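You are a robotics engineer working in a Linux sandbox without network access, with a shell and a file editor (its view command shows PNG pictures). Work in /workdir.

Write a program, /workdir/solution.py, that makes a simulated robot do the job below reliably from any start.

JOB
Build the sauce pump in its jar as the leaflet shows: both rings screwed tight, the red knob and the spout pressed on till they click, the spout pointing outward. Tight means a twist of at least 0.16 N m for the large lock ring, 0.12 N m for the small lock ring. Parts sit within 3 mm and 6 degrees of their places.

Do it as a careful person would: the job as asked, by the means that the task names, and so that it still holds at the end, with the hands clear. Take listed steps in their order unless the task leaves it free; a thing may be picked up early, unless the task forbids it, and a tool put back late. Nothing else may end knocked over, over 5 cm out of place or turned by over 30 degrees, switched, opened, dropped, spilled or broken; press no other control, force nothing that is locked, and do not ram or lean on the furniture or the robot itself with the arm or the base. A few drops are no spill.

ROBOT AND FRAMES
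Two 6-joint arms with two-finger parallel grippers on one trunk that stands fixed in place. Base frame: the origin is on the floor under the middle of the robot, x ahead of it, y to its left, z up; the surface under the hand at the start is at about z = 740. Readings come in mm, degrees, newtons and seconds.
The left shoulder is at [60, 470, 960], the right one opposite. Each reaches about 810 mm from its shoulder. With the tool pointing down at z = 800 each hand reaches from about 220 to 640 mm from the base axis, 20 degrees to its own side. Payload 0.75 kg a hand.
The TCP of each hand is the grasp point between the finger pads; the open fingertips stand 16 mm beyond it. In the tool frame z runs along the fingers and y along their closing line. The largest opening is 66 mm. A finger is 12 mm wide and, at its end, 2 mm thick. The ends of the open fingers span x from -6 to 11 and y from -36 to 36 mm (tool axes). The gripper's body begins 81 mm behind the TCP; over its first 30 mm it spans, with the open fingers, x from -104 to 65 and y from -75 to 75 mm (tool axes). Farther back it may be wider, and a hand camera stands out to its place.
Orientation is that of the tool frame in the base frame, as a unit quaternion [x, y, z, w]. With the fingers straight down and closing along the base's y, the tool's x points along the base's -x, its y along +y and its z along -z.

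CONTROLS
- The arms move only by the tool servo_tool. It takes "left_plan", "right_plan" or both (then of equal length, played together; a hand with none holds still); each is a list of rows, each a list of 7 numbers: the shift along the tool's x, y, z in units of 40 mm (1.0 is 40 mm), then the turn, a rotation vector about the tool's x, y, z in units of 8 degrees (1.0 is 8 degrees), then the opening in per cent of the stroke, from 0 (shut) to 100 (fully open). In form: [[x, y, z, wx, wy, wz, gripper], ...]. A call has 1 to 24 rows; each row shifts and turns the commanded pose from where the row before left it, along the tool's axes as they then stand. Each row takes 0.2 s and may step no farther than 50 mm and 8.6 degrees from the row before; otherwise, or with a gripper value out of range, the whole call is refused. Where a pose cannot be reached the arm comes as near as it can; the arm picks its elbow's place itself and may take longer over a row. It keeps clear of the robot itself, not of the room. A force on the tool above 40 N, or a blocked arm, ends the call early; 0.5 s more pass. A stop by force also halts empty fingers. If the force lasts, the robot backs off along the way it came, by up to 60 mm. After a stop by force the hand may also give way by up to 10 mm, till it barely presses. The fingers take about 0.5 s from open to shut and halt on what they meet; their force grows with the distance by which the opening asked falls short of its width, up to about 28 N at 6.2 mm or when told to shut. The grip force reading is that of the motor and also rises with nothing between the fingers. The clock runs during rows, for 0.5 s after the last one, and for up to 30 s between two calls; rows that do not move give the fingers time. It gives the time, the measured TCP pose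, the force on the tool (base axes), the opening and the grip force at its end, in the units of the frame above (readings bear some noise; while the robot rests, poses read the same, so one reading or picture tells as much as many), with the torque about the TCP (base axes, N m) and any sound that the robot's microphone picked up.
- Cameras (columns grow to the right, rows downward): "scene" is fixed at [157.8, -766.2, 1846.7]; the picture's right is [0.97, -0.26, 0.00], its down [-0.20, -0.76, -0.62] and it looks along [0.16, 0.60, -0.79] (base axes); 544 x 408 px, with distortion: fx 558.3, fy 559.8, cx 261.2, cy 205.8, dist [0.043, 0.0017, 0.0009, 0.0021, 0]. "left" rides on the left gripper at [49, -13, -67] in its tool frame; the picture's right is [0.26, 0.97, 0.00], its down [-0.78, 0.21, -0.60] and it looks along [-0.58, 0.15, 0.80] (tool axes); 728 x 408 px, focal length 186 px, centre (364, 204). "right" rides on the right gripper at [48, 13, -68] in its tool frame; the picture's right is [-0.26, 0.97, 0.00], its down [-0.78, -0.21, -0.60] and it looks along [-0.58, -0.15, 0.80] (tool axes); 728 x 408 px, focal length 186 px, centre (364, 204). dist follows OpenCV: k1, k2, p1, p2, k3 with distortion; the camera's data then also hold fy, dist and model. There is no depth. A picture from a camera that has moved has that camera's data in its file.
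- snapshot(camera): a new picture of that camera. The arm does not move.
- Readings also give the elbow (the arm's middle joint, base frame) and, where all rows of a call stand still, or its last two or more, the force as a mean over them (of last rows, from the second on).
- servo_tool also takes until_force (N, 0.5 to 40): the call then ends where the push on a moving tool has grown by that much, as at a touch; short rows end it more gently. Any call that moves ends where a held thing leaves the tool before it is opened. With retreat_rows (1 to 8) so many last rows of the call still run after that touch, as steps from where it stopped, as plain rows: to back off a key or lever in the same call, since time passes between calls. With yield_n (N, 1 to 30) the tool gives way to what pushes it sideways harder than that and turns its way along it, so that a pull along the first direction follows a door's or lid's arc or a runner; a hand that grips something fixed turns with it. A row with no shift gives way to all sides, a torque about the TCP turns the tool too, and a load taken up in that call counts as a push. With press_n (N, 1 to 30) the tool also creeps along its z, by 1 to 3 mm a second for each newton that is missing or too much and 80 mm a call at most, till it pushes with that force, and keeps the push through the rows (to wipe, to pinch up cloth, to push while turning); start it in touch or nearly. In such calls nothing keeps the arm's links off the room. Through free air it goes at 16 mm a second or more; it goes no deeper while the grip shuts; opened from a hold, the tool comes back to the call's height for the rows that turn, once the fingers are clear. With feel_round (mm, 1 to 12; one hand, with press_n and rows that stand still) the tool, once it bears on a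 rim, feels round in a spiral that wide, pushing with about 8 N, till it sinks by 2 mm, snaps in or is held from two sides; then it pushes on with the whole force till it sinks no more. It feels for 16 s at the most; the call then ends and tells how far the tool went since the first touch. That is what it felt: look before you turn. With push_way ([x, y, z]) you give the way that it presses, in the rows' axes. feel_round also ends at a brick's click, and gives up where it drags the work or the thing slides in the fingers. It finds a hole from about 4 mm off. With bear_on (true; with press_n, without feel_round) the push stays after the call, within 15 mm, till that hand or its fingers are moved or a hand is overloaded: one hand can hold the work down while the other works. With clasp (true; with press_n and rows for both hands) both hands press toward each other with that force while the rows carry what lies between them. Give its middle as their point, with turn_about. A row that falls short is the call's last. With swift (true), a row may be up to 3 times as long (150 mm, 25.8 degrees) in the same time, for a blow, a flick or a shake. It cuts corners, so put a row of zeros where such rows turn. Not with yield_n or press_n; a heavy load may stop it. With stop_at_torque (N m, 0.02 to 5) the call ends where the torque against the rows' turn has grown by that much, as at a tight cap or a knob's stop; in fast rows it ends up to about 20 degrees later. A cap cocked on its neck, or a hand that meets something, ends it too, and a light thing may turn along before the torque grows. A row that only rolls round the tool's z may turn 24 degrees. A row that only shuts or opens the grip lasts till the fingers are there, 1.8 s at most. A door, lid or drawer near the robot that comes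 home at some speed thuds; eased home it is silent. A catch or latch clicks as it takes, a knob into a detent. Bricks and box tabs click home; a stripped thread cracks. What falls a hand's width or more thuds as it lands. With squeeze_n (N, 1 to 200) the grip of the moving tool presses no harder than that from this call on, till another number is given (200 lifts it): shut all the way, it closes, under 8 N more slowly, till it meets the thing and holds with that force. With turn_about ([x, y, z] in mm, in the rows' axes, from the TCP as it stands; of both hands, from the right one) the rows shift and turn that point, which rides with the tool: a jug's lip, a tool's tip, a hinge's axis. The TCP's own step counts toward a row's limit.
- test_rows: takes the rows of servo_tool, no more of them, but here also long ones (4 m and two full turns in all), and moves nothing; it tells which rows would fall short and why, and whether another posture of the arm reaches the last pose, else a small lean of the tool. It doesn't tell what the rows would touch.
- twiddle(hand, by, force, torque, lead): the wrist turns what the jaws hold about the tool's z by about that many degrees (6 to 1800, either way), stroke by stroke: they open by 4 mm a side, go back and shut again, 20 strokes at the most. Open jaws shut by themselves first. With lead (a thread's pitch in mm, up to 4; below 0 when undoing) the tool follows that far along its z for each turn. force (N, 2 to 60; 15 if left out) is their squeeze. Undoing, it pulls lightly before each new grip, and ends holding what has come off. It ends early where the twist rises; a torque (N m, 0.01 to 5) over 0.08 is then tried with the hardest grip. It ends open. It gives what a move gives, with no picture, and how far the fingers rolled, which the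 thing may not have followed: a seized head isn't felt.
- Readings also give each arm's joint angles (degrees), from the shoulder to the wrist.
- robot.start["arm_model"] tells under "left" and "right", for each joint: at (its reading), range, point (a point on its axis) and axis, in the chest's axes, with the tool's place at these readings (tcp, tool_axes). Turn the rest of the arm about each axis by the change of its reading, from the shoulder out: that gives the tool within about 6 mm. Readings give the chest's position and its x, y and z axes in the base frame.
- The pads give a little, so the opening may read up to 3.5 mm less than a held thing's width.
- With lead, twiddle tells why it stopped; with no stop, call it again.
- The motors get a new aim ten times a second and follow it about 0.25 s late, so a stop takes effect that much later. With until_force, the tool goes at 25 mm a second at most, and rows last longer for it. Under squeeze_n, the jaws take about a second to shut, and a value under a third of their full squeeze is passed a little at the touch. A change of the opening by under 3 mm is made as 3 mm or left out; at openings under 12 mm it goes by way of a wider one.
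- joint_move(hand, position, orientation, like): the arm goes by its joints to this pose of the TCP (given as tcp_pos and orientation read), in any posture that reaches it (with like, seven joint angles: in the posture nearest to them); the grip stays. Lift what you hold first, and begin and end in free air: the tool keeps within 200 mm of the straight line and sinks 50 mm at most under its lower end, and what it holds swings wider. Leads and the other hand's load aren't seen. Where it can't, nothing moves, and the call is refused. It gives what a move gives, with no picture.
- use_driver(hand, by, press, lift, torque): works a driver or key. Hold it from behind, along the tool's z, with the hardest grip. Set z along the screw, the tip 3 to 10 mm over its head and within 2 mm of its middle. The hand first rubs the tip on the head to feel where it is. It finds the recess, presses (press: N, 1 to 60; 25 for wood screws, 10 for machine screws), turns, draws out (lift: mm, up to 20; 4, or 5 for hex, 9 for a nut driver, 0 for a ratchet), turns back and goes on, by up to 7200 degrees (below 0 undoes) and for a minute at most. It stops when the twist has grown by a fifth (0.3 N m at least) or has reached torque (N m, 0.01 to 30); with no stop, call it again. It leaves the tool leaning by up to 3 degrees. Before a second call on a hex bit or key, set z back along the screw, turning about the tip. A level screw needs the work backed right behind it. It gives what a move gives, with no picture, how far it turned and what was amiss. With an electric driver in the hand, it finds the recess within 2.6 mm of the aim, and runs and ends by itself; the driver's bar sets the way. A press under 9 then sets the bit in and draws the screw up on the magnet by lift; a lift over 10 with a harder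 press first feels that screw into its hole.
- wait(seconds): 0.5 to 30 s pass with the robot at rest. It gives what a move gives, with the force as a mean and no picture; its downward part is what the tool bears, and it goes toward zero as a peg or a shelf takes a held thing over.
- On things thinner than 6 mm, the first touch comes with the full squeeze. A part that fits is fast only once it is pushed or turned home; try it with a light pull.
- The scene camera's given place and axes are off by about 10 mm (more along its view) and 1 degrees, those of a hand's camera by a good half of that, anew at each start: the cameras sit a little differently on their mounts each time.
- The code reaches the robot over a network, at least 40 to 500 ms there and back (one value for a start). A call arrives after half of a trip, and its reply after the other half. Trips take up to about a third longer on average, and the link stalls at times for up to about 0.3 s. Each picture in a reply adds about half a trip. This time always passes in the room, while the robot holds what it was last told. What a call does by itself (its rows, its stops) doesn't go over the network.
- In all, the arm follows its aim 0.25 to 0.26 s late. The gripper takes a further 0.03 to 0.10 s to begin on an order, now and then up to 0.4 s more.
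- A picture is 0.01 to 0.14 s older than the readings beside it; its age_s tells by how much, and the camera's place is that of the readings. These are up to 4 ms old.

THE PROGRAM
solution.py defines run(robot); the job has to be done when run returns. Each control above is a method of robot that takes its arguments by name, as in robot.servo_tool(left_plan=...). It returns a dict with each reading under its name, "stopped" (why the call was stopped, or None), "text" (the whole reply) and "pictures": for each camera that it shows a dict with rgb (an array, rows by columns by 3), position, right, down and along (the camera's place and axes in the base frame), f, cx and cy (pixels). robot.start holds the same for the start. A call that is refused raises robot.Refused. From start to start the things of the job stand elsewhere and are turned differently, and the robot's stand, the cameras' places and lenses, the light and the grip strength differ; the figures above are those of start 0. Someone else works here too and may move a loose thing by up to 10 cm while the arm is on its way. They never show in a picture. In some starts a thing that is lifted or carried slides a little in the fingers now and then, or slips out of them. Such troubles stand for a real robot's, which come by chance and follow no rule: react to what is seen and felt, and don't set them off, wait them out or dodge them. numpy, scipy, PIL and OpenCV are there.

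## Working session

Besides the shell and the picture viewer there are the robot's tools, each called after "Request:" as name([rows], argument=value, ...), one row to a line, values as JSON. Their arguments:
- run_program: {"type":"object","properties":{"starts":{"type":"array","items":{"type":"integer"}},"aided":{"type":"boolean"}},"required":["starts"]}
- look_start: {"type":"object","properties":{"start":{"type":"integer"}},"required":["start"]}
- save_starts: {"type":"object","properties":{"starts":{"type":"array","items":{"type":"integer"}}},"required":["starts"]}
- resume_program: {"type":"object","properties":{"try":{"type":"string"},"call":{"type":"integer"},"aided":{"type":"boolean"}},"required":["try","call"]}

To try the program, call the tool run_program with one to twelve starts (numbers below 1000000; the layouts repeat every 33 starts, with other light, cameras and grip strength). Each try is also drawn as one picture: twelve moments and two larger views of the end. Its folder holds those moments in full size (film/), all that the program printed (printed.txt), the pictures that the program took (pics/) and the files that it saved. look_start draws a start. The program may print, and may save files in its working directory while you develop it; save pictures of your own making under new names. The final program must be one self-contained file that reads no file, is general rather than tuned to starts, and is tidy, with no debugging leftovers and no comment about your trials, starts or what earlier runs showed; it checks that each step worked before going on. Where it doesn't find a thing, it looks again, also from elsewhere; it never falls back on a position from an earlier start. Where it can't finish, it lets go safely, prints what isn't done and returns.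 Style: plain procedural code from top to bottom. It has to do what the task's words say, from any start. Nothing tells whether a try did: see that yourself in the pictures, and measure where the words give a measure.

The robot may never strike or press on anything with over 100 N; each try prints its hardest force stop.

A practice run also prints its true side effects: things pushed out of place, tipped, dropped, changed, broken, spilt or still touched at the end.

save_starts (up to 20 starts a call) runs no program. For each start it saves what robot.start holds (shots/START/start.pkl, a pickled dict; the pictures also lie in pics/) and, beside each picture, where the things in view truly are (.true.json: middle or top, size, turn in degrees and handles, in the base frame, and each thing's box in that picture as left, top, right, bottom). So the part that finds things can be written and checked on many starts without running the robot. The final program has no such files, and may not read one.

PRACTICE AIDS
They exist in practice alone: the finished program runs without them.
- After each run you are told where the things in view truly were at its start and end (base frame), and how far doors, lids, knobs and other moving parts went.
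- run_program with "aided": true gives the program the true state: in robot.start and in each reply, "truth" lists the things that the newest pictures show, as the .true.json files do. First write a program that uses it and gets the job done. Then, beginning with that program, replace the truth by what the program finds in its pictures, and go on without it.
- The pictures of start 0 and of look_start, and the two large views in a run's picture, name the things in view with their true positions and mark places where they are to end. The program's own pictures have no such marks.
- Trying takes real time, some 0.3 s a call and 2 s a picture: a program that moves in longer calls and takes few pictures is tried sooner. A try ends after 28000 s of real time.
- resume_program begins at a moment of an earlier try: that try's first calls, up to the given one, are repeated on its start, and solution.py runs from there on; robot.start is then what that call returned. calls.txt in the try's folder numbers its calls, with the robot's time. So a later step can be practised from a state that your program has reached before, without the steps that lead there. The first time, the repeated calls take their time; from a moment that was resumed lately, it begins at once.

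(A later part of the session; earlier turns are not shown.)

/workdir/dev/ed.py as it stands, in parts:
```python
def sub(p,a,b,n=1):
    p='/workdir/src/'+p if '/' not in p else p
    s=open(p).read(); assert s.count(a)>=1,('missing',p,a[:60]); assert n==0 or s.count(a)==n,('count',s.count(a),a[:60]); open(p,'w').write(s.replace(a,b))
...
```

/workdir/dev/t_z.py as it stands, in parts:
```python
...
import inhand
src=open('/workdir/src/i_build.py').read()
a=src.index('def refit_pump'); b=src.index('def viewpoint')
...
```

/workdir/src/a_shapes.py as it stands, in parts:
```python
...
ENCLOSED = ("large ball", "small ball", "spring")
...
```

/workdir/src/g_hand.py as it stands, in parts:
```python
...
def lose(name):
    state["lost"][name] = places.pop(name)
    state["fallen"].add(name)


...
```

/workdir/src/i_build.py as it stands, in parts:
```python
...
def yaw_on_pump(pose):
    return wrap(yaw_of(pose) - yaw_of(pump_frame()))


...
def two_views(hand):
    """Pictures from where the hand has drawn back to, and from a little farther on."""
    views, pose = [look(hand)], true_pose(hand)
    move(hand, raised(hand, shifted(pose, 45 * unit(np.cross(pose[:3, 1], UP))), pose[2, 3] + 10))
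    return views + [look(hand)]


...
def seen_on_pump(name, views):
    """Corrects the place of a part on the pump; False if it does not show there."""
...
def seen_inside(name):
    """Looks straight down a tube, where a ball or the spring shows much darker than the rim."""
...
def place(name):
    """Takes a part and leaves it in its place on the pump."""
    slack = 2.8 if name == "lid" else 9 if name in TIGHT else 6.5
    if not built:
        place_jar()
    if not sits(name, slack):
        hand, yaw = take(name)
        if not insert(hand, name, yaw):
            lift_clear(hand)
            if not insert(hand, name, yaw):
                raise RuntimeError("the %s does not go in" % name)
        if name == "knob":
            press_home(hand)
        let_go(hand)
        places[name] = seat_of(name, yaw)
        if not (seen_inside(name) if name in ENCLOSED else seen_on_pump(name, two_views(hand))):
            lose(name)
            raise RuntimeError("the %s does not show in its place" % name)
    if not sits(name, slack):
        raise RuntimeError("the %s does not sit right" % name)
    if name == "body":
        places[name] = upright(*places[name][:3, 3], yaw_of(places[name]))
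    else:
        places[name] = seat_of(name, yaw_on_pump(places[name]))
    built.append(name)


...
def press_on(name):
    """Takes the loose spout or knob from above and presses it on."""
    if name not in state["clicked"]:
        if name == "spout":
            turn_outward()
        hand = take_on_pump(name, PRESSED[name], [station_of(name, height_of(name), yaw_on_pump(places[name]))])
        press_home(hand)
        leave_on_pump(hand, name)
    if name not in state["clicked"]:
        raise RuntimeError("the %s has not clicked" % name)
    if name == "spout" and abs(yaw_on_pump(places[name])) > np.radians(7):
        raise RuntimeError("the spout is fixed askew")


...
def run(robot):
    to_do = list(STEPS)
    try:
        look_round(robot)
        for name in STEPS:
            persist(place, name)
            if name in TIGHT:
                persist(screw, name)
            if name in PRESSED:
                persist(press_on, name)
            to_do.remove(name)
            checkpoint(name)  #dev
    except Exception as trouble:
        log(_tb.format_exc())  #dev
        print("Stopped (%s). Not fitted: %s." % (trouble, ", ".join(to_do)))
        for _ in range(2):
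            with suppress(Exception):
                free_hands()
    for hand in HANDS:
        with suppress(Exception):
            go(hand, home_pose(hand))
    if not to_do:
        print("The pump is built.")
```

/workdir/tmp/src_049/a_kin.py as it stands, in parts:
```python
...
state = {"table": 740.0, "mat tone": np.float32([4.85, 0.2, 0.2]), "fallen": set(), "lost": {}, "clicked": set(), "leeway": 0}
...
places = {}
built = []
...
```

```bash
cd /workdir; cat src/d_move.py src/e_plan.py
```

```text
# ---------------------------------------------------------------- moving

# Friction holds each joint back by about this much, whichever way it turns.
PLAY = np.radians([0.1, 0.68, 0.34, 0.14, 0.15, 0.14])
# The joints sag by this much more for each 100 mm that the wrist is farther out.
SAG = np.radians([0, -0.3, 0.26, 0, -0.15, 0])
STIFFNESS = np.array([72e3, 255e3, 280e3, 48e3, 75e3, 20e3])


def start_arms(robot):
    state["robot"] = robot
    for hand in HANDS:
        pose = read_pose(robot.start, hand)
        mount = inverse(pose) @ camera_pose(robot.start["pictures"][hand])
        shoulder = np.add(robot.start["arm_model"][hand]["point"][1], robot.start["chest position"])
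        arms[hand].update({"shoulder": shoulder, "base": np.zeros(3), "offsets": np.zeros(6), "mount": mount,
                           "given mount": mount, "command": pose, "opening": STROKE, "way": np.zeros(6),
                           "lag": np.radians([0, -0.8, -0.3, 0, 0, 0]), "unsure": True, "load": None, "grip": None})
    take_readings(robot.start)
    state["view"] = view_of("left", robot.start["pictures"]["left"])


def take_readings(reply):
    for hand in HANDS:
        arm = arms[hand]
        arm["joints"] = joints_for(hand, read_pose(reply, hand))
        arm["width"] = reply[hand + "_grip_width"]
        arm["force"] = np.array(reply[hand + "_wrist_force"])
        if arm["load"]:
            places[arm["load"]] = true_pose(hand) @ arm["grip"]
            if any(sound in str(reply.get("heard")) for sound in ("snap", "click")):
                state["clicked"].add(arm["load"])
    state["reply"] = reply
    return reply


def forget_command(hand):
    """After a stop, or a call that steers by itself, the command lies only about at the measured pose."""
    arms[hand].update(command=forward(hand, arms[hand]["joints"] + arms[hand]["lag"] / 2), unsure=True)


def renew_command(hand):
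    """Rows are steps from the commanded pose; where that is not known exactly, a move by the joints sets it."""
    arm = arms[hand]
    if arm["unsure"]:
        pose = forward(hand, arm["joints"] + arm["lag"])
        with suppress(state["robot"].Refused):
            reply = state["robot"].joint_move(hand=hand, position=pose[:3, 3].tolist(), like=state["reply"][hand + "_joint angles"],
                                              orientation=Rotation.from_matrix(pose[:3, :3]).as_quat().tolist())
            arm.update(command=pose, unsure=bool(take_readings(reply)["stopped"]))


def rows_through(hand, poses):
    rows, last = [], arms[hand]["command"]
    for pose in poses:
        step = inverse(last) @ pose
        spin = Rotation.from_matrix(step[:3, :3]).as_rotvec()
        widest = 23 if abs(step[:3, 3]).max() < 1e-6 and abs(spin[:2]).max() < 1e-6 else 8.3
        count = int(max(np.linalg.norm(step[:3, 3]) / 48, np.degrees(np.linalg.norm(spin)) / widest)) + 1
        for k in range(count):
            shift = Rotation.from_rotvec(-spin * k / count).apply(step[:3, 3] / count)
            rows.append([*(shift / 40).round(8).tolist(), *(np.degrees(spin) / 8 / count).round(8).tolist(),
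                         float(100 * arms[hand]["opening"] / STROKE)])
        last = pose
    return rows


def send(commands, **options):
    """Plays commanded poses, {hand: [pose, ...]}; returns why the robot stopped, or None."""
    rows = {hand: rows_through(hand, poses) for hand, poses in commands.items()}
    length = max(map(len, rows.values()))
    for own in rows.values():
        own += [[0.0] * 6 + own[-1][6:]] * (length - len(own))
    for first in range(0, length, 24):
        plans = {hand + "_plan": own[first:first + 24] for hand, own in rows.items()}
        reply = take_readings(state["robot"].servo_tool(**plans, **options))
        if reply["stopped"] or "out of reach" in reply["text"]:
            for hand in commands:
                forget_command(hand)
            return reply["stopped"] or "out of reach"
    for hand, poses in commands.items():
        arms[hand]["command"] = poses[-1]
    return None


def joints_along(hand, start, goal, stride):
    """Joint readings on the straight way from one true pose to another; the wrist rolls within its range."""
    first, last = readings_for(hand, start), readings_for(hand, goal)
    swing = np.degrees(np.arccos(np.clip(start[:3, 2] @ goal[:3, 2], -1, 1)))
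    twist = np.degrees(abs(wrap(last[0] - first[0]) - last[5] + first[5]))
    count = int(max(np.linalg.norm(goal[:3, 3] - start[:3, 3]) / stride, np.hypot(swing, twist) / 7.5)) + 1
    path = []
    for share in np.arange(1, count + 1) / count:
        blend = start + share * (goal - start)
        joints = readings_for(hand, make_pose(blend[:3, 3], np.outer(unit(blend[:3, 2]), UP)))
        joints[5] = first[5] + share * (last[5] - first[5])
        path.append(joints)
    return path


def commands_along(hand, goals, stride, force):
    """Commanded poses that lead each joint by its sag, its friction and its share of the force to be exerted."""
    arm, commands = arms[hand], []
    before, start = arm["joints"], true_pose(hand)
    for goal in goals:
        for joints in joints_along(hand, start, goal, stride):
            moving = abs(joints - before) > np.radians([0.03, 0.04, 0.05, 0.1, 0.1, 0.2])
            arm["way"] = np.where(moving, np.sign(joints - before), arm["way"])
            before = np.where(moving, joints, before)
            work = np.array([apply(forward(hand, joints + step), PAD) @ force for step in [np.zeros(6), *(1e-4 * np.eye(6))]])
            strain = (work[1:] - work[0]) / 1e-4 / STIFFNESS
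            arm["way"] = np.where((abs(strain) > PLAY / 2) & ~(moving & any(force[:2])), np.sign(strain), arm["way"])
            out = UPPER_ARM * np.sin(joints[1] + ELBOW_OFFSET) + FOREARM * np.sin(joints[1] + joints[2])
            led = joints + arm["lag"] + SAG * (out - 450) / 100 + arm["way"] * PLAY + strain
            led[2] = max(led[2], ELBOW_OFFSET + 0.12)
            commands.append(forward(hand, led))
        start = goal
    return commands


def move_both(goals, stride=40.0, force=None, **options):
    """Moves the hands through true poses, {hand: [pose, ...]}, in touch with a force or in free air, where it learns their sag."""
    commands = {hand: commands_along(hand, poses, stride, 0 * UP if force is None else force) for hand, poses in goals.items()}
    ends = {hand: readings_for(hand, poses[-1]) for hand, poses in goals.items()}
    stopped = send({hand: poses + poses[-1:] for hand, poses in commands.items()}, **options)
    if force is None and not stopped:
        # An arm that is still far from its goal is swinging, and needs a moment.
        if any(abs(end - arms[hand]["joints"])[1:3].max() > 0.025 for hand, end in ends.items()):
            log('   swinging', [np.degrees(end - arms[hand]["joints"]) for hand, end in ends.items()])  #dev
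            stopped = send({hand: poses[-1:] * 2 for hand, poses in commands.items()})
            log('   swung', [np.degrees(end - arms[hand]["joints"]) for hand, end in ends.items()])  #dev
        for hand, end in ends.items():
            miss = np.clip(end - arms[hand]["joints"], -0.02, 0.02)
            arms[hand]["lag"] = np.clip(arms[hand]["lag"] + 0.7 * miss, -0.035, 0.035)
    return stopped


def move(hand, *goals, **options):
    return move_both({hand: goals}, **options)


def aim_at(hand, goal, tip):
    """The goal or, where the tool already stands almost so, its present pose moved to bring the tip there."""
    pose = true_pose(hand)
    if Rotation.from_matrix(pose[:3, :3].T @ goal[:3, :3]).magnitude() > np.radians(0.8):
        return goal
    return shifted(pose, apply(goal, tip) - apply(pose, tip))


def settle(hand, goal, tip=PAD, within=0.7, heights=()):
    """Comes down by way of the heights over the goal, till a point of the tool rests where the goal has it."""
    for height in (*heights, 0):
        move(hand, aim_at(hand, shifted(goal, height * UP), tip), stride=12)
    for _ in range(4):
        miss = apply(goal, tip) - apply(true_pose(hand), tip)
        if np.hypot(*miss[:2]) < within and abs(miss[2]) < 1.6 or move(hand, aim_at(hand, goal, tip), stride=12):
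            break
    log('      settled', _, apply(true_pose(hand), tip) - apply(goal, tip))  #dev


def set_opening(hand, opening, rows=1, **options):
    arms[hand]["opening"] = float(np.clip(opening, 0, STROKE))
    send({hand: [arms[hand]["command"]] * rows}, **options)
    return arms[hand]["width"]


def roll(hand, angle, step, **options):
    """Rolls the hand about its own axis, by so many degrees a row."""
    angles = np.linspace(0, np.radians(angle), int(np.ceil(abs(angle) / step)) + 1)[1:]
    return send({hand: [arms[hand]["command"] @ upright(0, 0, 0, part) for part in angles]}, **options)


def view_of(hand, picture):
    rotation = camera_pose(picture)[:3, :3] @ arms[hand]["given mount"][:3, :3].T
    joints = joints_for(hand, make_pose(state["reply"][hand + "_tcp_pos"], rotation))
    return place_view({"hand": hand, "rgb": np.asarray(picture["rgb"]), "f": picture["f"], "joints": joints,
                       "centre": np.array([picture["cx"], picture["cy"]]) - 0.5, "width": arms[hand]["width"],
                       "things": {name: (pose, SHAPES[name]["solids"]) for name, pose in places.items()}})


def look(hand):
    return view_of(hand, state["robot"].snapshot(camera=hand)["pictures"][hand])


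# Hand poses of a look round: x, y to the hand's own side, height, heading toward the middle, lean, roll.
FIRST_SURVEY = [(300, 110, 230, 0, 0, 0), (380, 110, 210, 10, 35, 0), (450, 150, 200, 70, 10, 0), (450, 230, 200, -10, 20, 0),
                (440, 330, 230, 50, 30, 0), (490, 440, 200, 10, 25, 0), (330, 430, 210, -20, 10, 0),
                (290, 290, 220, 20, 30, 0), (380, 220, 240, -60, 10, 0)]
SECOND_SURVEY = [(330, 120, 195, 40, 10, 100), (510, 90, 200, 40, 35, 120), (550, 250, 200, 25, 25, 120),
                 (540, 400, 200, 10, 15, 120), (380, 400, 195, 0, 0, 100), (300, 260, 195, 20, 0, 60)]


def survey(stations):
    """Both hands pass the stations on their own sides, half a round apart, and take pictures."""
    views = []
    for hand in HANDS:
        renew_command(hand)
    for k in range(len(stations)):
        goals = {}
        for hand, side, ahead in (("left", 1, len(stations) // 2), ("right", -1, 0)):
            x, y, height, heading, lean, spin = stations[(k + ahead) % len(stations)]
            goals[hand] = [make_pose([x, side * y, state["table"] + height], pointing(-side * heading, lean, side * spin))]
        move_both(goals)
        views += [look(hand) for hand in HANDS]
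    return views
# ---------------------------------------------------------------- keeping clear

@cache
def skin(name):
    """Points all over a part."""
    points = []
    for piece in SHAPES[name]["bulk"]:
        low, high = piece["rings"]
        rings = [low + share * (high - low) for share in np.linspace(0, 1, int(np.linalg.norm(high - low, axis=1).max() / 14) + 2)]
        rings += [high.mean(0) + share * (high - high.mean(0)) for share in (0.25, 0.6)]
        points += [along(np.vstack([ring, ring[:1]]), 5)[:, :3] for ring in rings]
    return np.vstack(points)


def obstacles(*without):
    held = [arms[hand]["load"] for hand in HANDS]
    return np.vstack([state["clutter"], *(apply(pose, skin(name)) for name, pose in places.items()
                                          if name not in without and name not in held)])


def depth_in(points, solids):
    """About how deep each point lies in the convex solids; below 0 outside."""
    return np.max([-(points @ piece["planes"][:, :3].T + piece["planes"][:, 3]).max(-1) for piece in solids], 0)


def gap(points, solids):
    """About how far the nearest of the points is from the convex solids."""
    corners = np.vstack([ring for piece in solids for ring in piece["rings"]])
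    points = points[((points > corners.min(0) - 40) & (points < corners.max(0) + 40)).all(1)]
    return -depth_in(points, solids).max(initial=-40)


def room(hand, pose, width, points):
    """The gap between the points and the hand at this pose; its bulky parts count as nearer than they are."""
    local = apply(inverse(pose), points[(abs(points - pose[:3, 3]) < 270).all(1)])
    floor = apply(pose, np.vstack([piece["rings"][1] for piece in PALM]))[:, 2].min() - state["table"]
    wrist, elbow = pose[:3, 3] - HAND * pose[:3, 2], elbow_of(hand, joints_for(hand, pose))
    high = points[points[:, 2] > min(wrist[2], elbow[2]) - 90] - wrist
    share = np.clip(high @ (elbow - wrist) / FOREARM ** 2, 0, 1)
    forearm = np.linalg.norm(high - share[:, None] * (elbow - wrist), axis=1).min(initial=100) - 45
    return min(gap(local, finger_solids(round(width))), min(gap(local, PALM), floor + 4, forearm) - 7)


def pose_cost(hand, pose, rise, width, points):
    """How awkward it is to come down to this pose from above; endless where it cannot be done."""
    margin = min(reach_margin(hand, shifted(pose, height * UP)) for height in (0, rise))
    if margin < 1.5:
        return np.inf
    free = min(room(hand, shifted(pose, height * UP), width, points) for height in (0, 30)) + state["leeway"]
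    bend, spin = np.degrees(readings_for(hand, pose)[4:])
    return np.inf if free < 1 or bend < 13 else 20 / (margin + 2) + 20 / (free + 1) + (spin / 143) ** 2 + (19 / bend) ** 4


def raised(hand, pose, height):
    """The pose lifted to the height, drawn in and straightened as far as the arm needs it."""
    pose = shifted(pose, max(height - pose[2, 3], 0) * UP)
    inward = unit((arms[hand]["shoulder"] - pose[:3, 3]) * [1, 1, 0])
    lean = Rotation.align_vectors(-UP, pose[:3, 2])[0].as_rotvec()
    for pull in range(0, 300, 15):
        for share in (0, 0.35, 0.7, 1):
            trial = make_pose(pose[:3, 3] + pull * inward, Rotation.from_rotvec(share * lean).as_matrix() @ pose[:3, :3])
            if reach_margin(hand, trial) > 1.4:
                return trial
    return pose


def route_room(hand, poses, points):
    """The least gap of the hand and its load on the way through the poses; near both ends less will do."""
    arm = arms[hand]
    path = [true_pose(hand, joints) for start, goal in zip(poses, poses[1:]) for joints in joints_along(hand, start, goal, 25)]
    least = 40
    for pose in path:
        free = room(hand, pose, arm["width"], points)
        if arm["load"]:
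            load, shape = pose @ arm["grip"], SHAPES[arm["load"]]
            free = min(free, gap(apply(inverse(load), points), shape["bulk"]), apply(load, shape["corners"])[:, 2].min() - state["table"])
        from_end = min(np.linalg.norm(pose[:3, 3] - end[:3, 3]) for end in (poses[0], poses[-1]))
        least = min(least, free + max(0, 22 - from_end / 3), 40 if reach_margin(hand, pose) > -1 else -20)
    return least


def home_pose(hand):
    return make_pose([300, arms[hand]["shoulder"][1] * 0.85, state["table"] + 260], pointing(0))


def route(hand, goal):
    """The lowest way to the goal that passes well over everything."""
    start, points = true_pose(hand), obstacles()
    low = min(start[2, 3], goal[2, 3])
    ways = [[raised(hand, start, low + rise), raised(hand, goal, low + rise)] for rise in (0, 40, 80, 130, 180, 240, 300)]
    ways = [[]] + ways + [[first, raised(hand, home_pose(hand), first[2, 3]), last] for first, last in ways]
    best = (-np.inf, [])
    for way in ways:
        best = max(best, (route_room(hand, [start, *way, goal], points), way), key=lambda found: found[0])
        if best[0] > 20:
            break
    if best[0] < 2:
        raise RuntimeError("no clear way for the %s hand" % hand)
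    return [pose for pose in best[1] if min(abs(pose - end).max() for end in (start, goal)) > 0.01] + [goal]


def go(hand, goal):
    renew_command(hand)
    stopped = move(hand, *route(hand, goal), stride=25.0 if arms[hand]["load"] else 40.0)
    if stopped and stopped != "out of reach":
        raise RuntimeError("the %s hand was stopped: %s" % (hand, stopped))


def make_way(hand):
    """Takes the other hand to its own side."""
    other = HANDS[hand == "left"]
    if abs(true_pose(other)[1, 3]) < 330:
        go(other, home_pose(other))


# ---------------------------------------------------------------- choosing grasps

# How each part is taken: at which points, its width there, the height of what lies under the fingertips,
# and the headings of the hand, all in the part's own frame.
ANY, LEANS = range(0, 360, 15), (0, 12, 24, 33, 41, 48, -15, -30, -42)
GRIPS = {
    "body": ([(LARGE_TUBE, 0, 118)], 36, 14, ANY),
    "large ball": ([(0, 0, 9)], 19, 0, ANY),
    "small ball": ([(0, 0, 7.5)], 14, 0, ANY),
    "spring": ([(0, 0, 34)], 27, 0, ANY),
    "rod": ([(0, 0, 88)], 10, 10, ANY),
    "lid": ([(x, 0, 17.5) for x in (0, -15, 15)], 50, 9, (0, 180)),
    "bush": ([(0, 0, 18.5)], 17, 10.7, ANY),
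    "large ring": ([(0, 0, 15)], 47, 0, ANY),
    "small ring": ([(0, 0, 9)], 33, 0, ANY),
    "first collar": ([(0, 0, 7.5)], 24, 0, ANY),
    "second collar": ([(0, 0, 7.5)], 24, 0, ANY),
    "spout": ([(0, 0, 23)], 22, 0, ANY),
    "knob": ([(0, 0, 9.5)], 40, 0, ANY),
}
HOVER = 22.0


def grasp_at(point, rotation):
    return make_pose(point - rotation @ PAD, rotation)


@cache
def grasps(name, level):
    """Poses of the hand in the part's frame, each with the part's width there, for a part whose pose has this third row."""
    points, width, floor, headings = GRIPS[name]
    up = np.array(level[:3])
    if name != "spout" and up[2] > 0.7:
        return [(grasp_at([x, y, max(z, floor + 6.5 + 0.07 * abs(lean))], pointing(heading, lean)), width)
                for x, y, z in points for heading in headings for lean in LEANS]
    frames, found = [(make_pose([LARGE_TUBE, 0, 50] if name == "body" else points[0]), width)], []
    if name == "spout":
        frames.append((make_pose([28, 0, 58], turn(1, np.pi / 2)), 12))
    for frame, across in frames:
        tips = np.vstack([piece["rings"][1] for piece in finger_solids(across + 12)])
        for grasp in [frame @ grasp_at(0 * UP, pointing(heading, lean)) for heading in headings for lean in range(-140, 141, 8)]:
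            sunk = state["table"] + 0.5 - level[3] - (apply(grasp, tips) @ up).min()
            if sunk < 3.5 and abs(grasp[:3, 1] @ up) < 0.3:
                found.append((shifted(grasp, max(sunk, 0) * up), across))
    return found


def turns_of(pose, angles=ANY):
    return [shifted(upright(0, 0, 0, angle) @ make_pose([0, 0, 0], pose[:3, :3]), pose[:3, 3]) for angle in np.radians(angles)]


def lean_of(tool):
    return 180 - tilt_of(tool)


def hover_rise(name, place, grasp):
    """How far over the grasp the fingertips are clear of the part."""
    return apply(place, SHAPES[name]["corners"])[:, 2].max() - apply(place @ grasp, PAD)[2] + HOVER + 6


def slant_cost(tool):
    return np.inf if abs(tool[2, 1]) > 0.3 else (lean_of(tool) / 32) ** 2 + 8 * abs(tool[2, 1])


def swing_cost(name, grasp):
    """The body's weight lies beside its large tube, so it swings in fingers that close across its length."""
    return (abs(grasp[1, 1]) / 0.6) ** 6 if name == "body" else 0


def pull_for(hand, name, place, grasp, points):
    """Far out, a heavy part cannot be lifted: the shift along the bench that brings it near enough, or None."""
    length = (shoulder_load(hand, place @ grasp, name) - 1005) / 1.6
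    if length < 0:
        return 0 * UP
    inward = unit((arms[hand]["shoulder"] - place[:3, 3]) * [1, 1, 0])
    for angle in np.radians([0, 25, -25, 45, -45]):
        shift = turn(2, angle) @ inward * (length + 15) / np.cos(angle)
        passed = [shifted(place, share * shift) for share in (0.5, 1.1)]
        if all(min(gap(apply(inverse(pose), points), SHAPES[name]["bulk"]), room(hand, pose @ grasp, 40, points)) > 4 for pose in passed):
            return shift
    return None


def putting_cost(hand, name, tool, rise, width, points):
    cost = slant_cost(tool) + (shoulder_load(hand, tool, name) / 965) ** 40
    return cost + pose_cost(hand, tool, rise + HOVER, width + 9, points) if cost < 30 else np.inf


def task_for(name, goals, rise, hands=HANDS):
    """What is to be done with a part: to bring it down by the rise to one of the goals. The task keeps the costs found for it."""
    return {"name": name, "goals": goals, "rise": rise, "hands": hands, "around": obstacles(name), "known": {}}


def goal_costs(task, hand, grasp, width):
    costs = []
    for goal in task["goals"]:
        key = hand, ((goal @ grasp).round(1) + 0.0).tobytes()
        if key not in task["known"]:
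            task["known"][key] = putting_cost(hand, task["name"], goal @ grasp, task["rise"], width, task["around"])
        costs.append(task["known"][key])
    return np.array(costs)


def plan(task, place, tolls=0):
    """The least awkward way to take the part from a place and do the task; its cost is endless where there is none.

    Each goal may have a toll for what follows from there.
    """
    name, best = task["name"], {"cost": np.inf}
    scene = np.vstack([task["around"], apply(place, skin(name))])
    options = [(slant_cost(place @ grasp) + swing_cost(name, grasp), grasp, width)
               for grasp, width in grasps(name, tuple(place[2].round(3)))]
    for slant, grasp, width in sorted(options, key=lambda option: option[0]):
        for hand in task["hands"] if slant < best["cost"] and lean_of(place @ grasp) < 55 else []:
            if reach_margin(hand, place @ grasp) < 1.5:
                continue
            putting = goal_costs(task, hand, grasp, width) + tolls
            cost = slant + putting.min() + min(shoulder_load(hand, place @ grasp, name) / 965, 1.04) ** 40
            if cost < best["cost"]:
                cost += pose_cost(hand, place @ grasp, hover_rise(name, place, grasp), width + 12, scene)
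            pull = pull_for(hand, name, place, grasp, task["around"]) if cost < best["cost"] else None
            if pull is not None and cost + np.linalg.norm(pull) / 8 < best["cost"]:
                best = {"cost": cost + np.linalg.norm(pull) / 8, "hand": hand, "grasp": grasp, "width": width, "pull": pull,
                        "goal": task["goals"][putting.argmin()]}
    return best
```

```bash
cd /workdir; ls runs | awk -F'_start' '$1>=38{a[$1]=a[$1]" "$2"("$2%33")"} END{for(k in a) print k, a[k]}' | sort; cat dev/ed.py; cat dev/e18.py dev/e23.py; cat tmp/sim.txt | cut -c1-200
```

```text
038  100(1) 103(4) 104(5) 106(7) 107(8) 99(0)
039  2(2)
040  108(9) 111(12) 113(14) 117(18) 120(21) 125(26)
041  100(1) 104(5) 106(7) 99(0)
042  101(2) 103(4) 105(6) 107(8) 110(11) 111(12) 117(18) 120(21)
043  105(6) 107(8) 110(11) 111(12) 117(18) 120(21)
044  108(9) 109(10) 113(14) 116(17) 118(19)
045  102(3) 112(13) 114(15) 115(16) 119(20) 121(22)
046  107(8) 112(13) 116(17)
047  122(23) 123(24) 124(25) 125(26) 126(27) 127(28)
048  122(23) 124(25)
049  124(25) 128(29) 129(30) 130(31) 131(32) 141(9)
050  133(1) 134(2) 135(3) 136(4) 137(5) 138(6)
def sub(p,a,b,n=1):
    p='/workdir/src/'+p if '/' not in p else p
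    s=open(p).read(); assert s.count(a)>=1,('missing',p,a[:60]); assert n==0 or s.count(a)==n,('count',s.count(a),a[:60]); open(p,'w').write(s.replace(a,b))
def fn(p,name,text):
    """replace a top-level function"""
    import re
    p='/workdir/src/'+p; s=open(p).read(); m=re.search(r'^(@cache\n)?def %s\(.*?(?=\n\n\n|\Z)'%name,s,re.S|re.M); assert m,name
    rest=s[m.end():]
    open(p,'w').write(s[:m.start()]+text.strip('\n')+(rest if rest.strip() else '\n') if text.strip() else s[:m.start()]+rest.lstrip('\n'))
# practice only: drops injected into the carry of some parts
_send = send; _pick = pick; _rng = np.random.default_rng(start_number()); ARMED = []
_order = [n for n in STEPS if n != 'second collar']
VICTIMS = {_order[(start_number() + 3 * k) % 12] for k in range(4)}
def pick(name, way):
    ok = _pick(name, way)
    if ok and name in VICTIMS:
        VICTIMS.discard(name); ARMED[:] = [way['hand']]
    return ok
def send(commands, **options):
    if ARMED and ARMED[0] in commands and arms[ARMED[0]]['load'] and not options:
        hand = ARMED[0]; rows = rows_through(hand, commands[hand])[:24]
        if len(rows) >= 4:
            ARMED.clear(); k = int(_rng.integers(1, min(12, len(rows) - 2)))
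            for r in rows[k:]: r[6] = min(100.0, 100 * (arms[hand]['width'] + 4.5) / STROKE)
            take_readings(state['robot'].servo_tool(**{hand + '_plan': rows[:k + 2]})); forget_command(hand)
            log('INJECTED DROP', arms[hand]['load'], 'row', k, 'of', len(rows), ps(true_pose(hand)))
            take_readings(state['robot'].wait(seconds=0.5))
            return 'the held thing left the tool (injected)'
    return _send(commands, **options)
```

```bash
cd /workdir/dev; cat > _e.py <<'EOF'
from ed import *
sub('i_build.py','''        if not (seen_inside(name) if name in ENCLOSED else seen_on_pump(name, two_views(hand))):
            lose(name)''','''        if name not in state["clicked"] and not (seen_inside(name) if name in ENCLOSED else seen_on_pump(name, two_views(hand))):
            lose(name)''')
sub('i_build.py','''    if name not in state["clicked"]:
        raise RuntimeError("the %s has not clicked" % name)
    if name == "spout" and abs(yaw_on_pump(places[name])) > np.radians(7):
        raise RuntimeError("the spout is fixed askew")
''','''    if name not in state["clicked"]:
        raise RuntimeError("the %s has not clicked" % name)
''')
sub('i_build.py','''    if not to_do:
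        print("The pump is built.")''','''    if "spout" in state["clicked"] and abs(yaw_on_pump(places["spout"])) > np.radians(6):
        print("The spout has clicked on askew: it does not point straight outward.")
    elif not to_do:
        print("The pump is built.")''')
EOF
python3 _e.py; cd ..; dev/build.sh dev/e18.py; sleep 200; cat tmp/sim.txt | cut -c1-220
```

```text
99 42s [327.  61.] parks [] relays [] barred [] body [30] arcs [320, 240] hard [('spout', '17.8')] 
100 44s [354.  96.] parks ['small ring', 'small ball'] relays [] barred [] body [0] arcs [320, 150] hard [] 
101 143s [ 420. -279.] parks ['body', 'spring', 'rod', 'lid'] relays ['body', 'spring', 'rod', 'lid', 'small ring'] barred [] body [15, 45] arcs [320, 140] hard [('body', '40.7'), ('body', '28.9'), ('lid', '18.6'), ('sma
102 77s [294.  48.] parks ['spout', 'first collar', 'small ball', 'second collar'] relays [] barred [] body [0] arcs [320, 250] hard [] 
103 84s [318.  12.] parks ['lid', 'first collar', 'spout'] relays ['spout'] barred [] body [45] arcs [320, 270] hard [('spout', '27.5')] 
104 68s [318. -24.] parks ['knob', 'second collar', 'spout'] relays ['spout'] barred [] body [30] arcs [320, 260] hard [('spout', '27.5')] 
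105 53s [354.  36.] parks ['lid', 'first collar', 'small ball', 'lid', 'spout'] relays ['lid', 'spout'] barred [] body [30] arcs [320, 190] hard [('lid', '17.2'), ('spout', '29.6'), ('spout', '21.0')] 
106 62s [342.   0.] parks ['second collar', 'small ball', 'spout'] relays ['spout'] barred [] body [15] arcs [320, 270] hard [('spout', '22.6')] 
107 51s [270.  48.] parks ['bush', 'spout'] relays ['spout'] barred [] body [15] arcs [320, 140] hard [('spout', '22.2')] 
108 35s [318.  24.] parks ['lid', 'bush', 'small ring', 'large ball', 'small ball', 'lid'] relays ['lid'] barred [] body [15] arcs [320, 260] hard [('lid', '21.1'), ('spout', '26.8')] 
109 48s [330.   0.] parks ['knob', 'large ball', 'lid'] relays ['lid'] barred [] body [30] arcs [320, 260] hard [('lid', '22.0')] 
110 39s [318.  60.] parks ['lid', 'knob'] relays [] barred [] body [15] arcs [320, 140] hard [('body', '19.2')] 
111 65s [354.  36.] parks ['lid', 'knob', 'small ring', 'second collar', 'spout'] relays ['spout'] barred [] body [0] arcs [320, 180] hard [('spout', '25.5'), ('spout', '20.8')] 
112 46s [318. -24.] parks ['knob'] relays [] barred [] body [15] arcs [320, 260] hard [('spout', '18.4')] 
113 55s [318.  12.] parks ['lid', 'large ball', 'spout'] relays ['spout'] barred [] body [15] arcs [320, 260] hard [('spout', '23.9')] 
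114 43s [330.  12.] parks ['knob', 'second collar', 'large ball', 'lid', 'spout'] relays ['lid', 'spout'] barred [] body [30] arcs [320, 270] hard [('body', '19.9'), ('lid', '21.6'), ('spout', '23.4')] 
115 45s [318.  12.] parks ['lid', 'body', 'first collar'] relays [] barred [] body [15, 15] arcs [320, 260] hard [] 
116 26s [306.  96.] parks ['large ball'] relays [] barred [] body [15] arcs [320, 200] hard [('spout', '18.7')] 
117 26s [414. 192.] parks ['lid', 'large ring'] relays ['large ring'] barred [] body [15] arcs [320, 130] hard [('spout', '21.1')] 
118 54s [330. -12.] parks ['bush', 'first collar', 'lid'] relays ['lid'] barred [] body [15] arcs [320, 260] hard [('lid', '28.8'), ('second collar', '18.1')] 
119 32s [342.  48.] parks ['spout', 'bush', 'second collar'] relays [] barred [] body [15] arcs [320, 250] hard [] 
120 40s [366.   0.] parks ['lid', 'second collar', 'spout'] relays ['spout'] barred [] body [0] arcs [320, 250] hard [('body', '28.3'), ('spout', '32.8')] 
121 68s [294. -36.] parks ['large ring', 'spring', 'small ball'] relays [] barred [] body [15] arcs [320, 220] hard [] 
122 47s [342.  72.] parks ['knob', 'small ball'] relays [] barred [] body [0] arcs [320, 170] hard [('spout', '20.8')] 
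123 106s [330.  12.] parks ['second collar', 'small ball', 'spout', 'lid'] relays ['large ball', 'lid', 'small ring'] barred [] body [15] arcs [320, 270] hard [('lid', '20.6'), ('large ring', '18.1')] 
124 31s [318.   0.] parks ['second collar', 'large ball', 'small ball'] relays [] barred [] body [15] arcs [320, 270] hard [] 
125 43s [270.   0.] parks ['large ring', 'bush'] relays [] barred [] body [0] arcs [320, 260] hard [('lid', '17.6')] 
126 56s [366.  12.] parks ['lid', 'knob', 'first collar', 'lid'] relays ['lid'] barred [] body [0] arcs [320, 260] hard [('lid', '20.9')] 
127 55s [318.   0.] parks ['spring', 'second collar'] relays [] barred [] body [30] arcs [320, 250] hard [('body', '24.4'), ('lid', '18.2'), ('spout', '23.4')] 
128 62s [330.  24.] parks ['lid', 'knob', 'bush', 'second collar', 'lid'] relays ['lid'] barred [] body [45] arcs [320, 260] hard [('lid', '22.4')] 
129 50s [306. -24.] parks ['lid', 'body'] relays [] barred [] body [15, 0] arcs [320, 170] hard [] 
130 45s [366.  12.] parks ['lid', 'knob', 'bush', 'first collar', 'second collar', 'lid'] relays ['lid'] barred [] body [15] arcs [320, 260] hard [('body', '28.0'), ('lid', '21.4')] 
131 35s [318.  12.] parks ['lid', 'lid'] relays ['lid'] barred [] body [15] arcs [320, 260] hard [('spout', '22.7')] 
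```

```bash
cd /workdir; cat src/a_kin.py src/a_shapes.py | cut -c1-170
```

```text
"""Builds the sauce pump in its jar, step by step as the leaflet shows.

Lengths are in mm. A pose is a 4 x 4 matrix in the base frame. "True" poses are
the readings corrected by the joint offsets that the hand cameras reveal.
"""
from contextlib import suppress
from functools import cache
from itertools import islice

import cv2
import numpy as np
from scipy import ndimage
from scipy.spatial import ConvexHull, cKDTree
from scipy.spatial.transform import Rotation

HANDS = ("left", "right")
UPPER_ARM, ELBOW_OFFSET, FOREARM, HAND = np.hypot(300, 60), np.arctan2(60, 300), 300.0, 200.0
JOINT_LOW = np.radians([-170, -100, 6, -170, 6, -170])
JOINT_HIGH = np.radians([170, 68, 172, 170, 123, 170])
STROKE = 66.0
# The robot keeps each of these points of its hand and wrist ahead of or above an edge of its own stand, given as x and z.
HAND_HULL = np.array([[x, side * y, z] for side in (1, -1) for xs, y, z in (
    ((-5, 10), 36, 16), ((-15, 15), 57, -25), ((-15, 15), 57, -52), ((-15, 15), 57, -80), ((49,), 30, -64),
    ((-85, -50, -15, 45), 39, -81), ((-85, 45), 39, -115), ((-85, 45), 39, -150)) for x in xs] + [[0, 0, -HAND]] * 2)
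STAND_EDGES = np.array([[179, 825]] * (len(HAND_HULL) - 2) + [[145, 985], [215, 850]])
WEIGHTS = {"body": 0.44, "large ring": 0.22, "lid": 0.17}
UP = np.array([0.0, 0.0, 1.0])

state = {"table": 740.0, "mat tone": np.float32([4.85, 0.2, 0.2]), "fallen": set(), "lost": {}, "clicked": set(), "leeway": 0}
arms = {hand: {} for hand in HANDS}
places = {}
built = []


# ---------------------------------------------------------------- geometry

def turn(axis, angle):
    i, j = [(1, 2), (2, 0), (0, 1)][axis]
    matrix = np.eye(3)
    matrix[i, i] = matrix[j, j] = np.cos(angle)
    matrix[j, i] = np.sin(angle)
    matrix[i, j] = -matrix[j, i]
    return matrix


def make_pose(position, rotation=np.eye(3)):
    pose = np.eye(4)
    pose[:3, :3], pose[:3, 3] = rotation, position
    return pose


def upright(x, y, z, yaw=0.0):
    return make_pose([x, y, z], turn(2, yaw))


def inverse(pose):
    return np.linalg.inv(pose)


def shifted(pose, shift):
    return make_pose(pose[:3, 3] + shift, pose[:3, :3])


def small_pose(values):
    return make_pose(values[:3], cv2.Rodrigues(np.array(values[3:6], float))[0])


def nudge(frame, values):
    return frame @ small_pose(values) @ inverse(frame)


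def apply(pose, points):
    return np.asarray(points) @ pose[:3, :3].T + pose[:3, 3]


def unit(vectors):
    return vectors / np.maximum(np.linalg.norm(vectors, axis=-1, keepdims=True), 1e-9)


def wrap(angle):
    return (angle + np.pi) % (2 * np.pi) - np.pi


def yaw_of(pose):
    return np.arctan2(pose[1, 0], pose[0, 0])


def tilt_of(pose):
    return np.degrees(np.arccos(np.clip(pose[2, 2], -1, 1)))


def pointing(heading, lean=0.0, roll=0.0):
    """Tool axes: fingers down, leaning toward heading (degrees), the camera behind them."""
    return turn(2, np.radians(heading)) @ turn(1, np.radians(180 - lean)) @ turn(2, np.radians(roll))


def robust_fit(residuals, values, spread, scales, prior=None):
    """Gauss-Newton with Cauchy weights of the given scales and a Gaussian prior."""
    values, spread = np.array(values, float), np.asarray(spread, float)
    prior = values.copy() if prior is None else prior
    for scale in scales:
        miss = residuals(values)
        slopes = np.array([(residuals(values + step) - miss) / 1e-4 for step in np.diag(spread * 1e-4)]).T
        weights = 1 / (scale ** 2 + miss ** 2)
        normal = slopes.T @ (slopes * weights[:, None]) + np.eye(len(values))
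        values -= spread * np.linalg.solve(normal, slopes.T @ (miss * weights) + (values - prior) / spread)
    return values, spread * np.sqrt(np.diag(np.linalg.inv(normal)))


# ---------------------------------------------------------------- the arms

def forward(hand, joints):
    forearm = turn(2, joints[0]) @ turn(1, joints[1] + joints[2])
    rotation = forearm @ turn(2, joints[3]) @ turn(1, joints[4]) @ turn(2, joints[5])
    return make_pose(elbow_of(hand, joints) + FOREARM * forearm[:, 2] + HAND * rotation[:, 2], rotation)


def elbow_of(hand, joints):
    slope = joints[1] + ELBOW_OFFSET
    way = [np.sin(slope) * np.cos(joints[0]), np.sin(slope) * np.sin(joints[0]), np.cos(slope)]
    return arms[hand]["shoulder"] + UPPER_ARM * np.array(way)


def joints_for(hand, pose):
    wrist = pose[:3, 3] - HAND * pose[:3, 2] - arms[hand]["shoulder"]
    span = min(np.linalg.norm(wrist), UPPER_ARM + FOREARM)
    waist = np.arctan2(wrist[1], wrist[0])
    rise = np.arccos(np.clip((UPPER_ARM ** 2 + span ** 2 - FOREARM ** 2) / (2 * UPPER_ARM * span), -1, 1))
    bend = np.arccos(np.clip((span ** 2 - UPPER_ARM ** 2 - FOREARM ** 2) / (2 * UPPER_ARM * FOREARM), -1, 1))
    shoulder = np.arctan2(np.hypot(*wrist[:2]), wrist[2]) - rise - ELBOW_OFFSET
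    elbow = bend + ELBOW_OFFSET
    rest = (turn(2, waist) @ turn(1, shoulder + elbow)).T @ pose[:3, :3]
    return np.array([waist, shoulder, elbow, np.arctan2(rest[1, 2], rest[0, 2]),
                     np.arccos(np.clip(rest[2, 2], -1, 1)), np.arctan2(rest[2, 1], -rest[2, 0])])


def readings_for(hand, pose):
    """The joint readings at which the hand truly has this pose."""
    return joints_for(hand, shifted(pose, -arms[hand]["base"])) - arms[hand]["offsets"]


def shoulder_load(hand, pose, name):
    """What the arm and a part weigh on the shoulder, in kg mm; it can lift about 1050."""
    points = np.array([elbow_of(hand, joints_for(hand, pose)), pose[:3, 3] - HAND * pose[:3, 2], pose[:3, 3]])
    return np.linalg.norm((points - arms[hand]["shoulder"])[:, :2], axis=1) @ [0.77, 0.7, 0.28 + WEIGHTS.get(name, 0.05)]


def reach_margin(hand, pose):
    """Degrees to the nearest limit: of a joint, the stretched elbow, the shoulder's strength or the robot's stand."""
    joints = readings_for(hand, pose)
    stretch = joints[2] + min(arms[hand]["offsets"][2], 0) - ELBOW_OFFSET - np.radians(11)
    margin = np.degrees(min(stretch, (joints - JOINT_LOW).min(), (JOINT_HIGH - joints).min()))
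    if arms[hand]["load"] in WEIGHTS:
        margin = min(margin, (1035 - shoulder_load(hand, pose, arms[hand]["load"])) / 10)
    if pose[0, 3] < 450:
        beyond = apply(forward(hand, joints), HAND_HULL)[:, [0, 2]] - STAND_EDGES
        margin = min(margin, (np.linalg.norm(beyond.clip(0), axis=1).min() - 4) / 3)
    return margin


def read_pose(reply, hand):
    return make_pose(reply[hand + "_tcp_pos"], Rotation.from_quat(reply[hand + "_orientation"]).as_matrix())


def true_pose(hand, joints=None):
    joints = arms[hand]["joints"] if joints is None else joints
    return shifted(forward(hand, joints + arms[hand]["offsets"]), arms[hand]["base"])


def camera_pose(picture):
    axes = np.column_stack([picture["right"], picture["down"], picture["along"]])
    return make_pose(picture["position"], Rotation.from_matrix(axes).as_matrix())


# ---------------------------------------------------------------- shapes

def outline(half_x, half_y, corner, z, x=0.0):
    """A closed rectangle with round corners, lying level."""
    angles = (np.arange(33) + 0.5) * np.pi / 16
    way = np.column_stack([np.cos(angles), np.sin(angles)])
    flat = np.sign(way) * [half_x - corner, half_y - corner] + corner * 1.003 * way + [x, 0]
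    return np.column_stack([flat, np.full(33, float(z))])


def circle(radius, z, x=0.0):
    return outline(radius, radius, radius, z, x)


def solid(low, high):
    """The convex body between two rings of corners, with its planes: the sides first, then both ends."""
    if np.allclose(low[0], low[-1]):
        low, high = low[:-1], high[:-1]
    normals = np.cross(np.roll(low, -1, 0) - low + np.roll(high, -1, 0) - high, high - low)
    ends = [np.cross(ring[len(ring) // 4] - ring[0], ring[len(ring) // 2] - ring[0]) for ring in (low, high)]
    normals, through = unit(np.vstack([normals, *ends])), np.vstack([low, low[0], high[0]])
    normals *= np.sign(((through - (low + high).mean(0) / 2) * normals).sum(1))[:, None]
    return {"rings": (low, high), "planes": np.column_stack([normals, -(normals * through).sum(1)])}


def slab(half_x, half_y, corner, low, high, x=0.0):
    return solid(outline(half_x, half_y, corner, low, x), outline(half_x, half_y, corner, high, x))


def post(radius, low, high, x=0.0):
    return slab(radius, radius, radius, low, high, x)


def pipe(radius, start, end):
    axes = Rotation.align_vectors(np.subtract(end, start), UP)[0].as_matrix()
    return solid(*(circle(radius, 0) @ axes.T + point for point in (start, end)))


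def block(x, y, z):
    return solid(*(np.array([[x[i], y[j], height] for i, j in ((0, 0), (1, 0), (1, 1), (0, 1))], float) for height in z))


def rims(*solids):
    return [np.vstack([ring, ring[:1]]) for piece in solids for ring in piece["rings"]]


def make_shape(solids, lines=(), sides=None, clear=(), **more):
    """solids hide what is behind them, clear ones only stand in the way; lines and sides show as edges."""
    bulk = [*solids, *clear]
    corners = np.vstack([ring for piece in bulk for ring in piece["rings"]])
    return {"solids": solids, "lines": list(lines), "sides": solids if sides is None else sides, "bulk": bulk,
            "corners": corners, "middle": (corners.min(0) + corners.max(0)) / 2, "channels": np.float32([1, 1, 0.6]), **more}


def turned_shape(steps, hole=None, **more):
    """A round part from its steps, each (radius, low, high), and the hole in its top."""
    solids = [post(*step) for step in steps]
    return make_shape(solids, rims(*solids) + ([circle(hole, steps[-1][2])] if hole else []), **more)


def ball_shape(radius):
    return make_shape([post(0.85 * radius, 0, 2 * radius)], sides=[], mirror=radius, channels=np.float32([0, 2, 1]))


LARGE_TUBE, SMALL_TUBE, TUBE_TOP = -30.0, 36.3, 132.0
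SPOUT_BEND = [(0, 0, 32), (0, 0, 46.4), (1.6, 0, 52.2), (5.8, 0, 56.4), (11.6, 0, 58), (50.4, 0, 58), (57, 0, 56), (60, 0, 51),
              (65.7, 0, 36)]
SPOUT_PIPES = [pipe(6, *ends) for ends in zip(SPOUT_BEND, SPOUT_BEND[1:])]
BODY = [slab(52, 21, 11, 0, 14), post(18, 14, TUBE_TOP, LARGE_TUBE), post(11.5, 14, TUBE_TOP, SMALL_TUBE)]
BODY_RIMS = [outline(52, 21, 11, 14), circle(18, TUBE_TOP, LARGE_TUBE), circle(14.8, TUBE_TOP, LARGE_TUBE),
             circle(11.5, TUBE_TOP, SMALL_TUBE), circle(8.9, TUBE_TOP, SMALL_TUBE)]

SHAPES = {
    "jar": make_shape([slab(80, 55, 19, 0, 10.2)], rims(slab(80, 55, 19, 0, 10.2)) + [outline(69.4, 44.4, 12, 112)],
                      clear=[slab(70, 45, 12, 0, 112)]),
    "body": make_shape(BODY, BODY_RIMS, [], lying=make_shape(BODY, [*BODY_RIMS, outline(52, 21, 11, 0)], BODY[1:])),
    "large ball": ball_shape(9.5),
    "small ball": ball_shape(7),
    "spring": turned_shape([(13.7, 0, 45)]),
    "rod": make_shape([post(14.7, 0, 10), post(5, 10, 113.5)], rims(post(14.7, 0, 10)) + [circle(3.7, 115)]),
    "lid": make_shape([slab(72, 47, 13.5, 5, 9), slab(57, 25, 12, 9, 22, -1)],
                      rims(slab(72, 47, 13.5, 5, 9)) + [outline(57, 25, 12, 22, -1), circle(18.8, 22, LARGE_TUBE),
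                                                        circle(12.2, 22, SMALL_TUBE)], [], clear=[slab(66, 41, 10, 0, 5)]),
    "bush": turned_shape([(14, 0, 7.3), (17.5, 7.3, 10.7), (8.6, 10.7, 22.7)], 5.5),
    "large ring": turned_shape([(23.5, 0, 28)], 10.1),
    "small ring": turned_shape([(16.7, 0, 15)], 12.2),
    "first collar": turned_shape([(12, 0, 10.3)], 5.3),
    "second collar": turned_shape([(12, 0, 10.3)], 5.3),
    "spout": make_shape([post(7.8, 0, 16), post(11, 16, 29), solid(circle(11, 29), circle(7.5, 31.8)), *SPOUT_PIPES],
                        rims(post(11, 16, 29)) + [circle(7.4, 0), circle(6, 31.8), rims(SPOUT_PIPES[-1])[1]]),
    "knob": make_shape([post(19.8, 0, 16.5), solid(circle(19.8, 16.5), circle(9, 21.5))], rims(post(19.8, 0, 16.5)),
                       [post(19.8, 0, 16.5)]),
    "drying block": make_shape([slab(80, 25, 6, 0, 20)], rims(slab(80, 25, 6, 0, 20)), []),
}
ROUND = [name for name in SHAPES if name not in ("jar", "body", "lid", "spout", "drying block")]
ENCLOSED = ("large ball", "small ball", "spring")

# Sections of a finger from its tip back: z, then x from back to front, then y from the inner face out.
FINGER = [(15, -1.2, 8.1, 0, 1.5), (-25, -15.6, 16.4, 3.9, 19.3), (-42, -22, 21, 5.6, 29), (-60, -28, 21, 7.3, 29),
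          (-81, -28, 20, 7.3, 29)]
FINGER_EDGES = [(-24.44, 6.37, -50), (-1.13, 0, 14.71), (8.05, 0.17, 15.13), (8.05, 1.38, 15.13), (16.26, 19.19, -25)]
PAD = np.array([2.0, 0, 11])
# The bulky parts of a hand: its camera, its body and its wrist.
PALM = [block((28, 66), (-34, 34), (-81, -56)), block((-104, 65), (-75, 75), (-150, -81)), block((-45, 45), (-45, 45), (-240, -150))]
```

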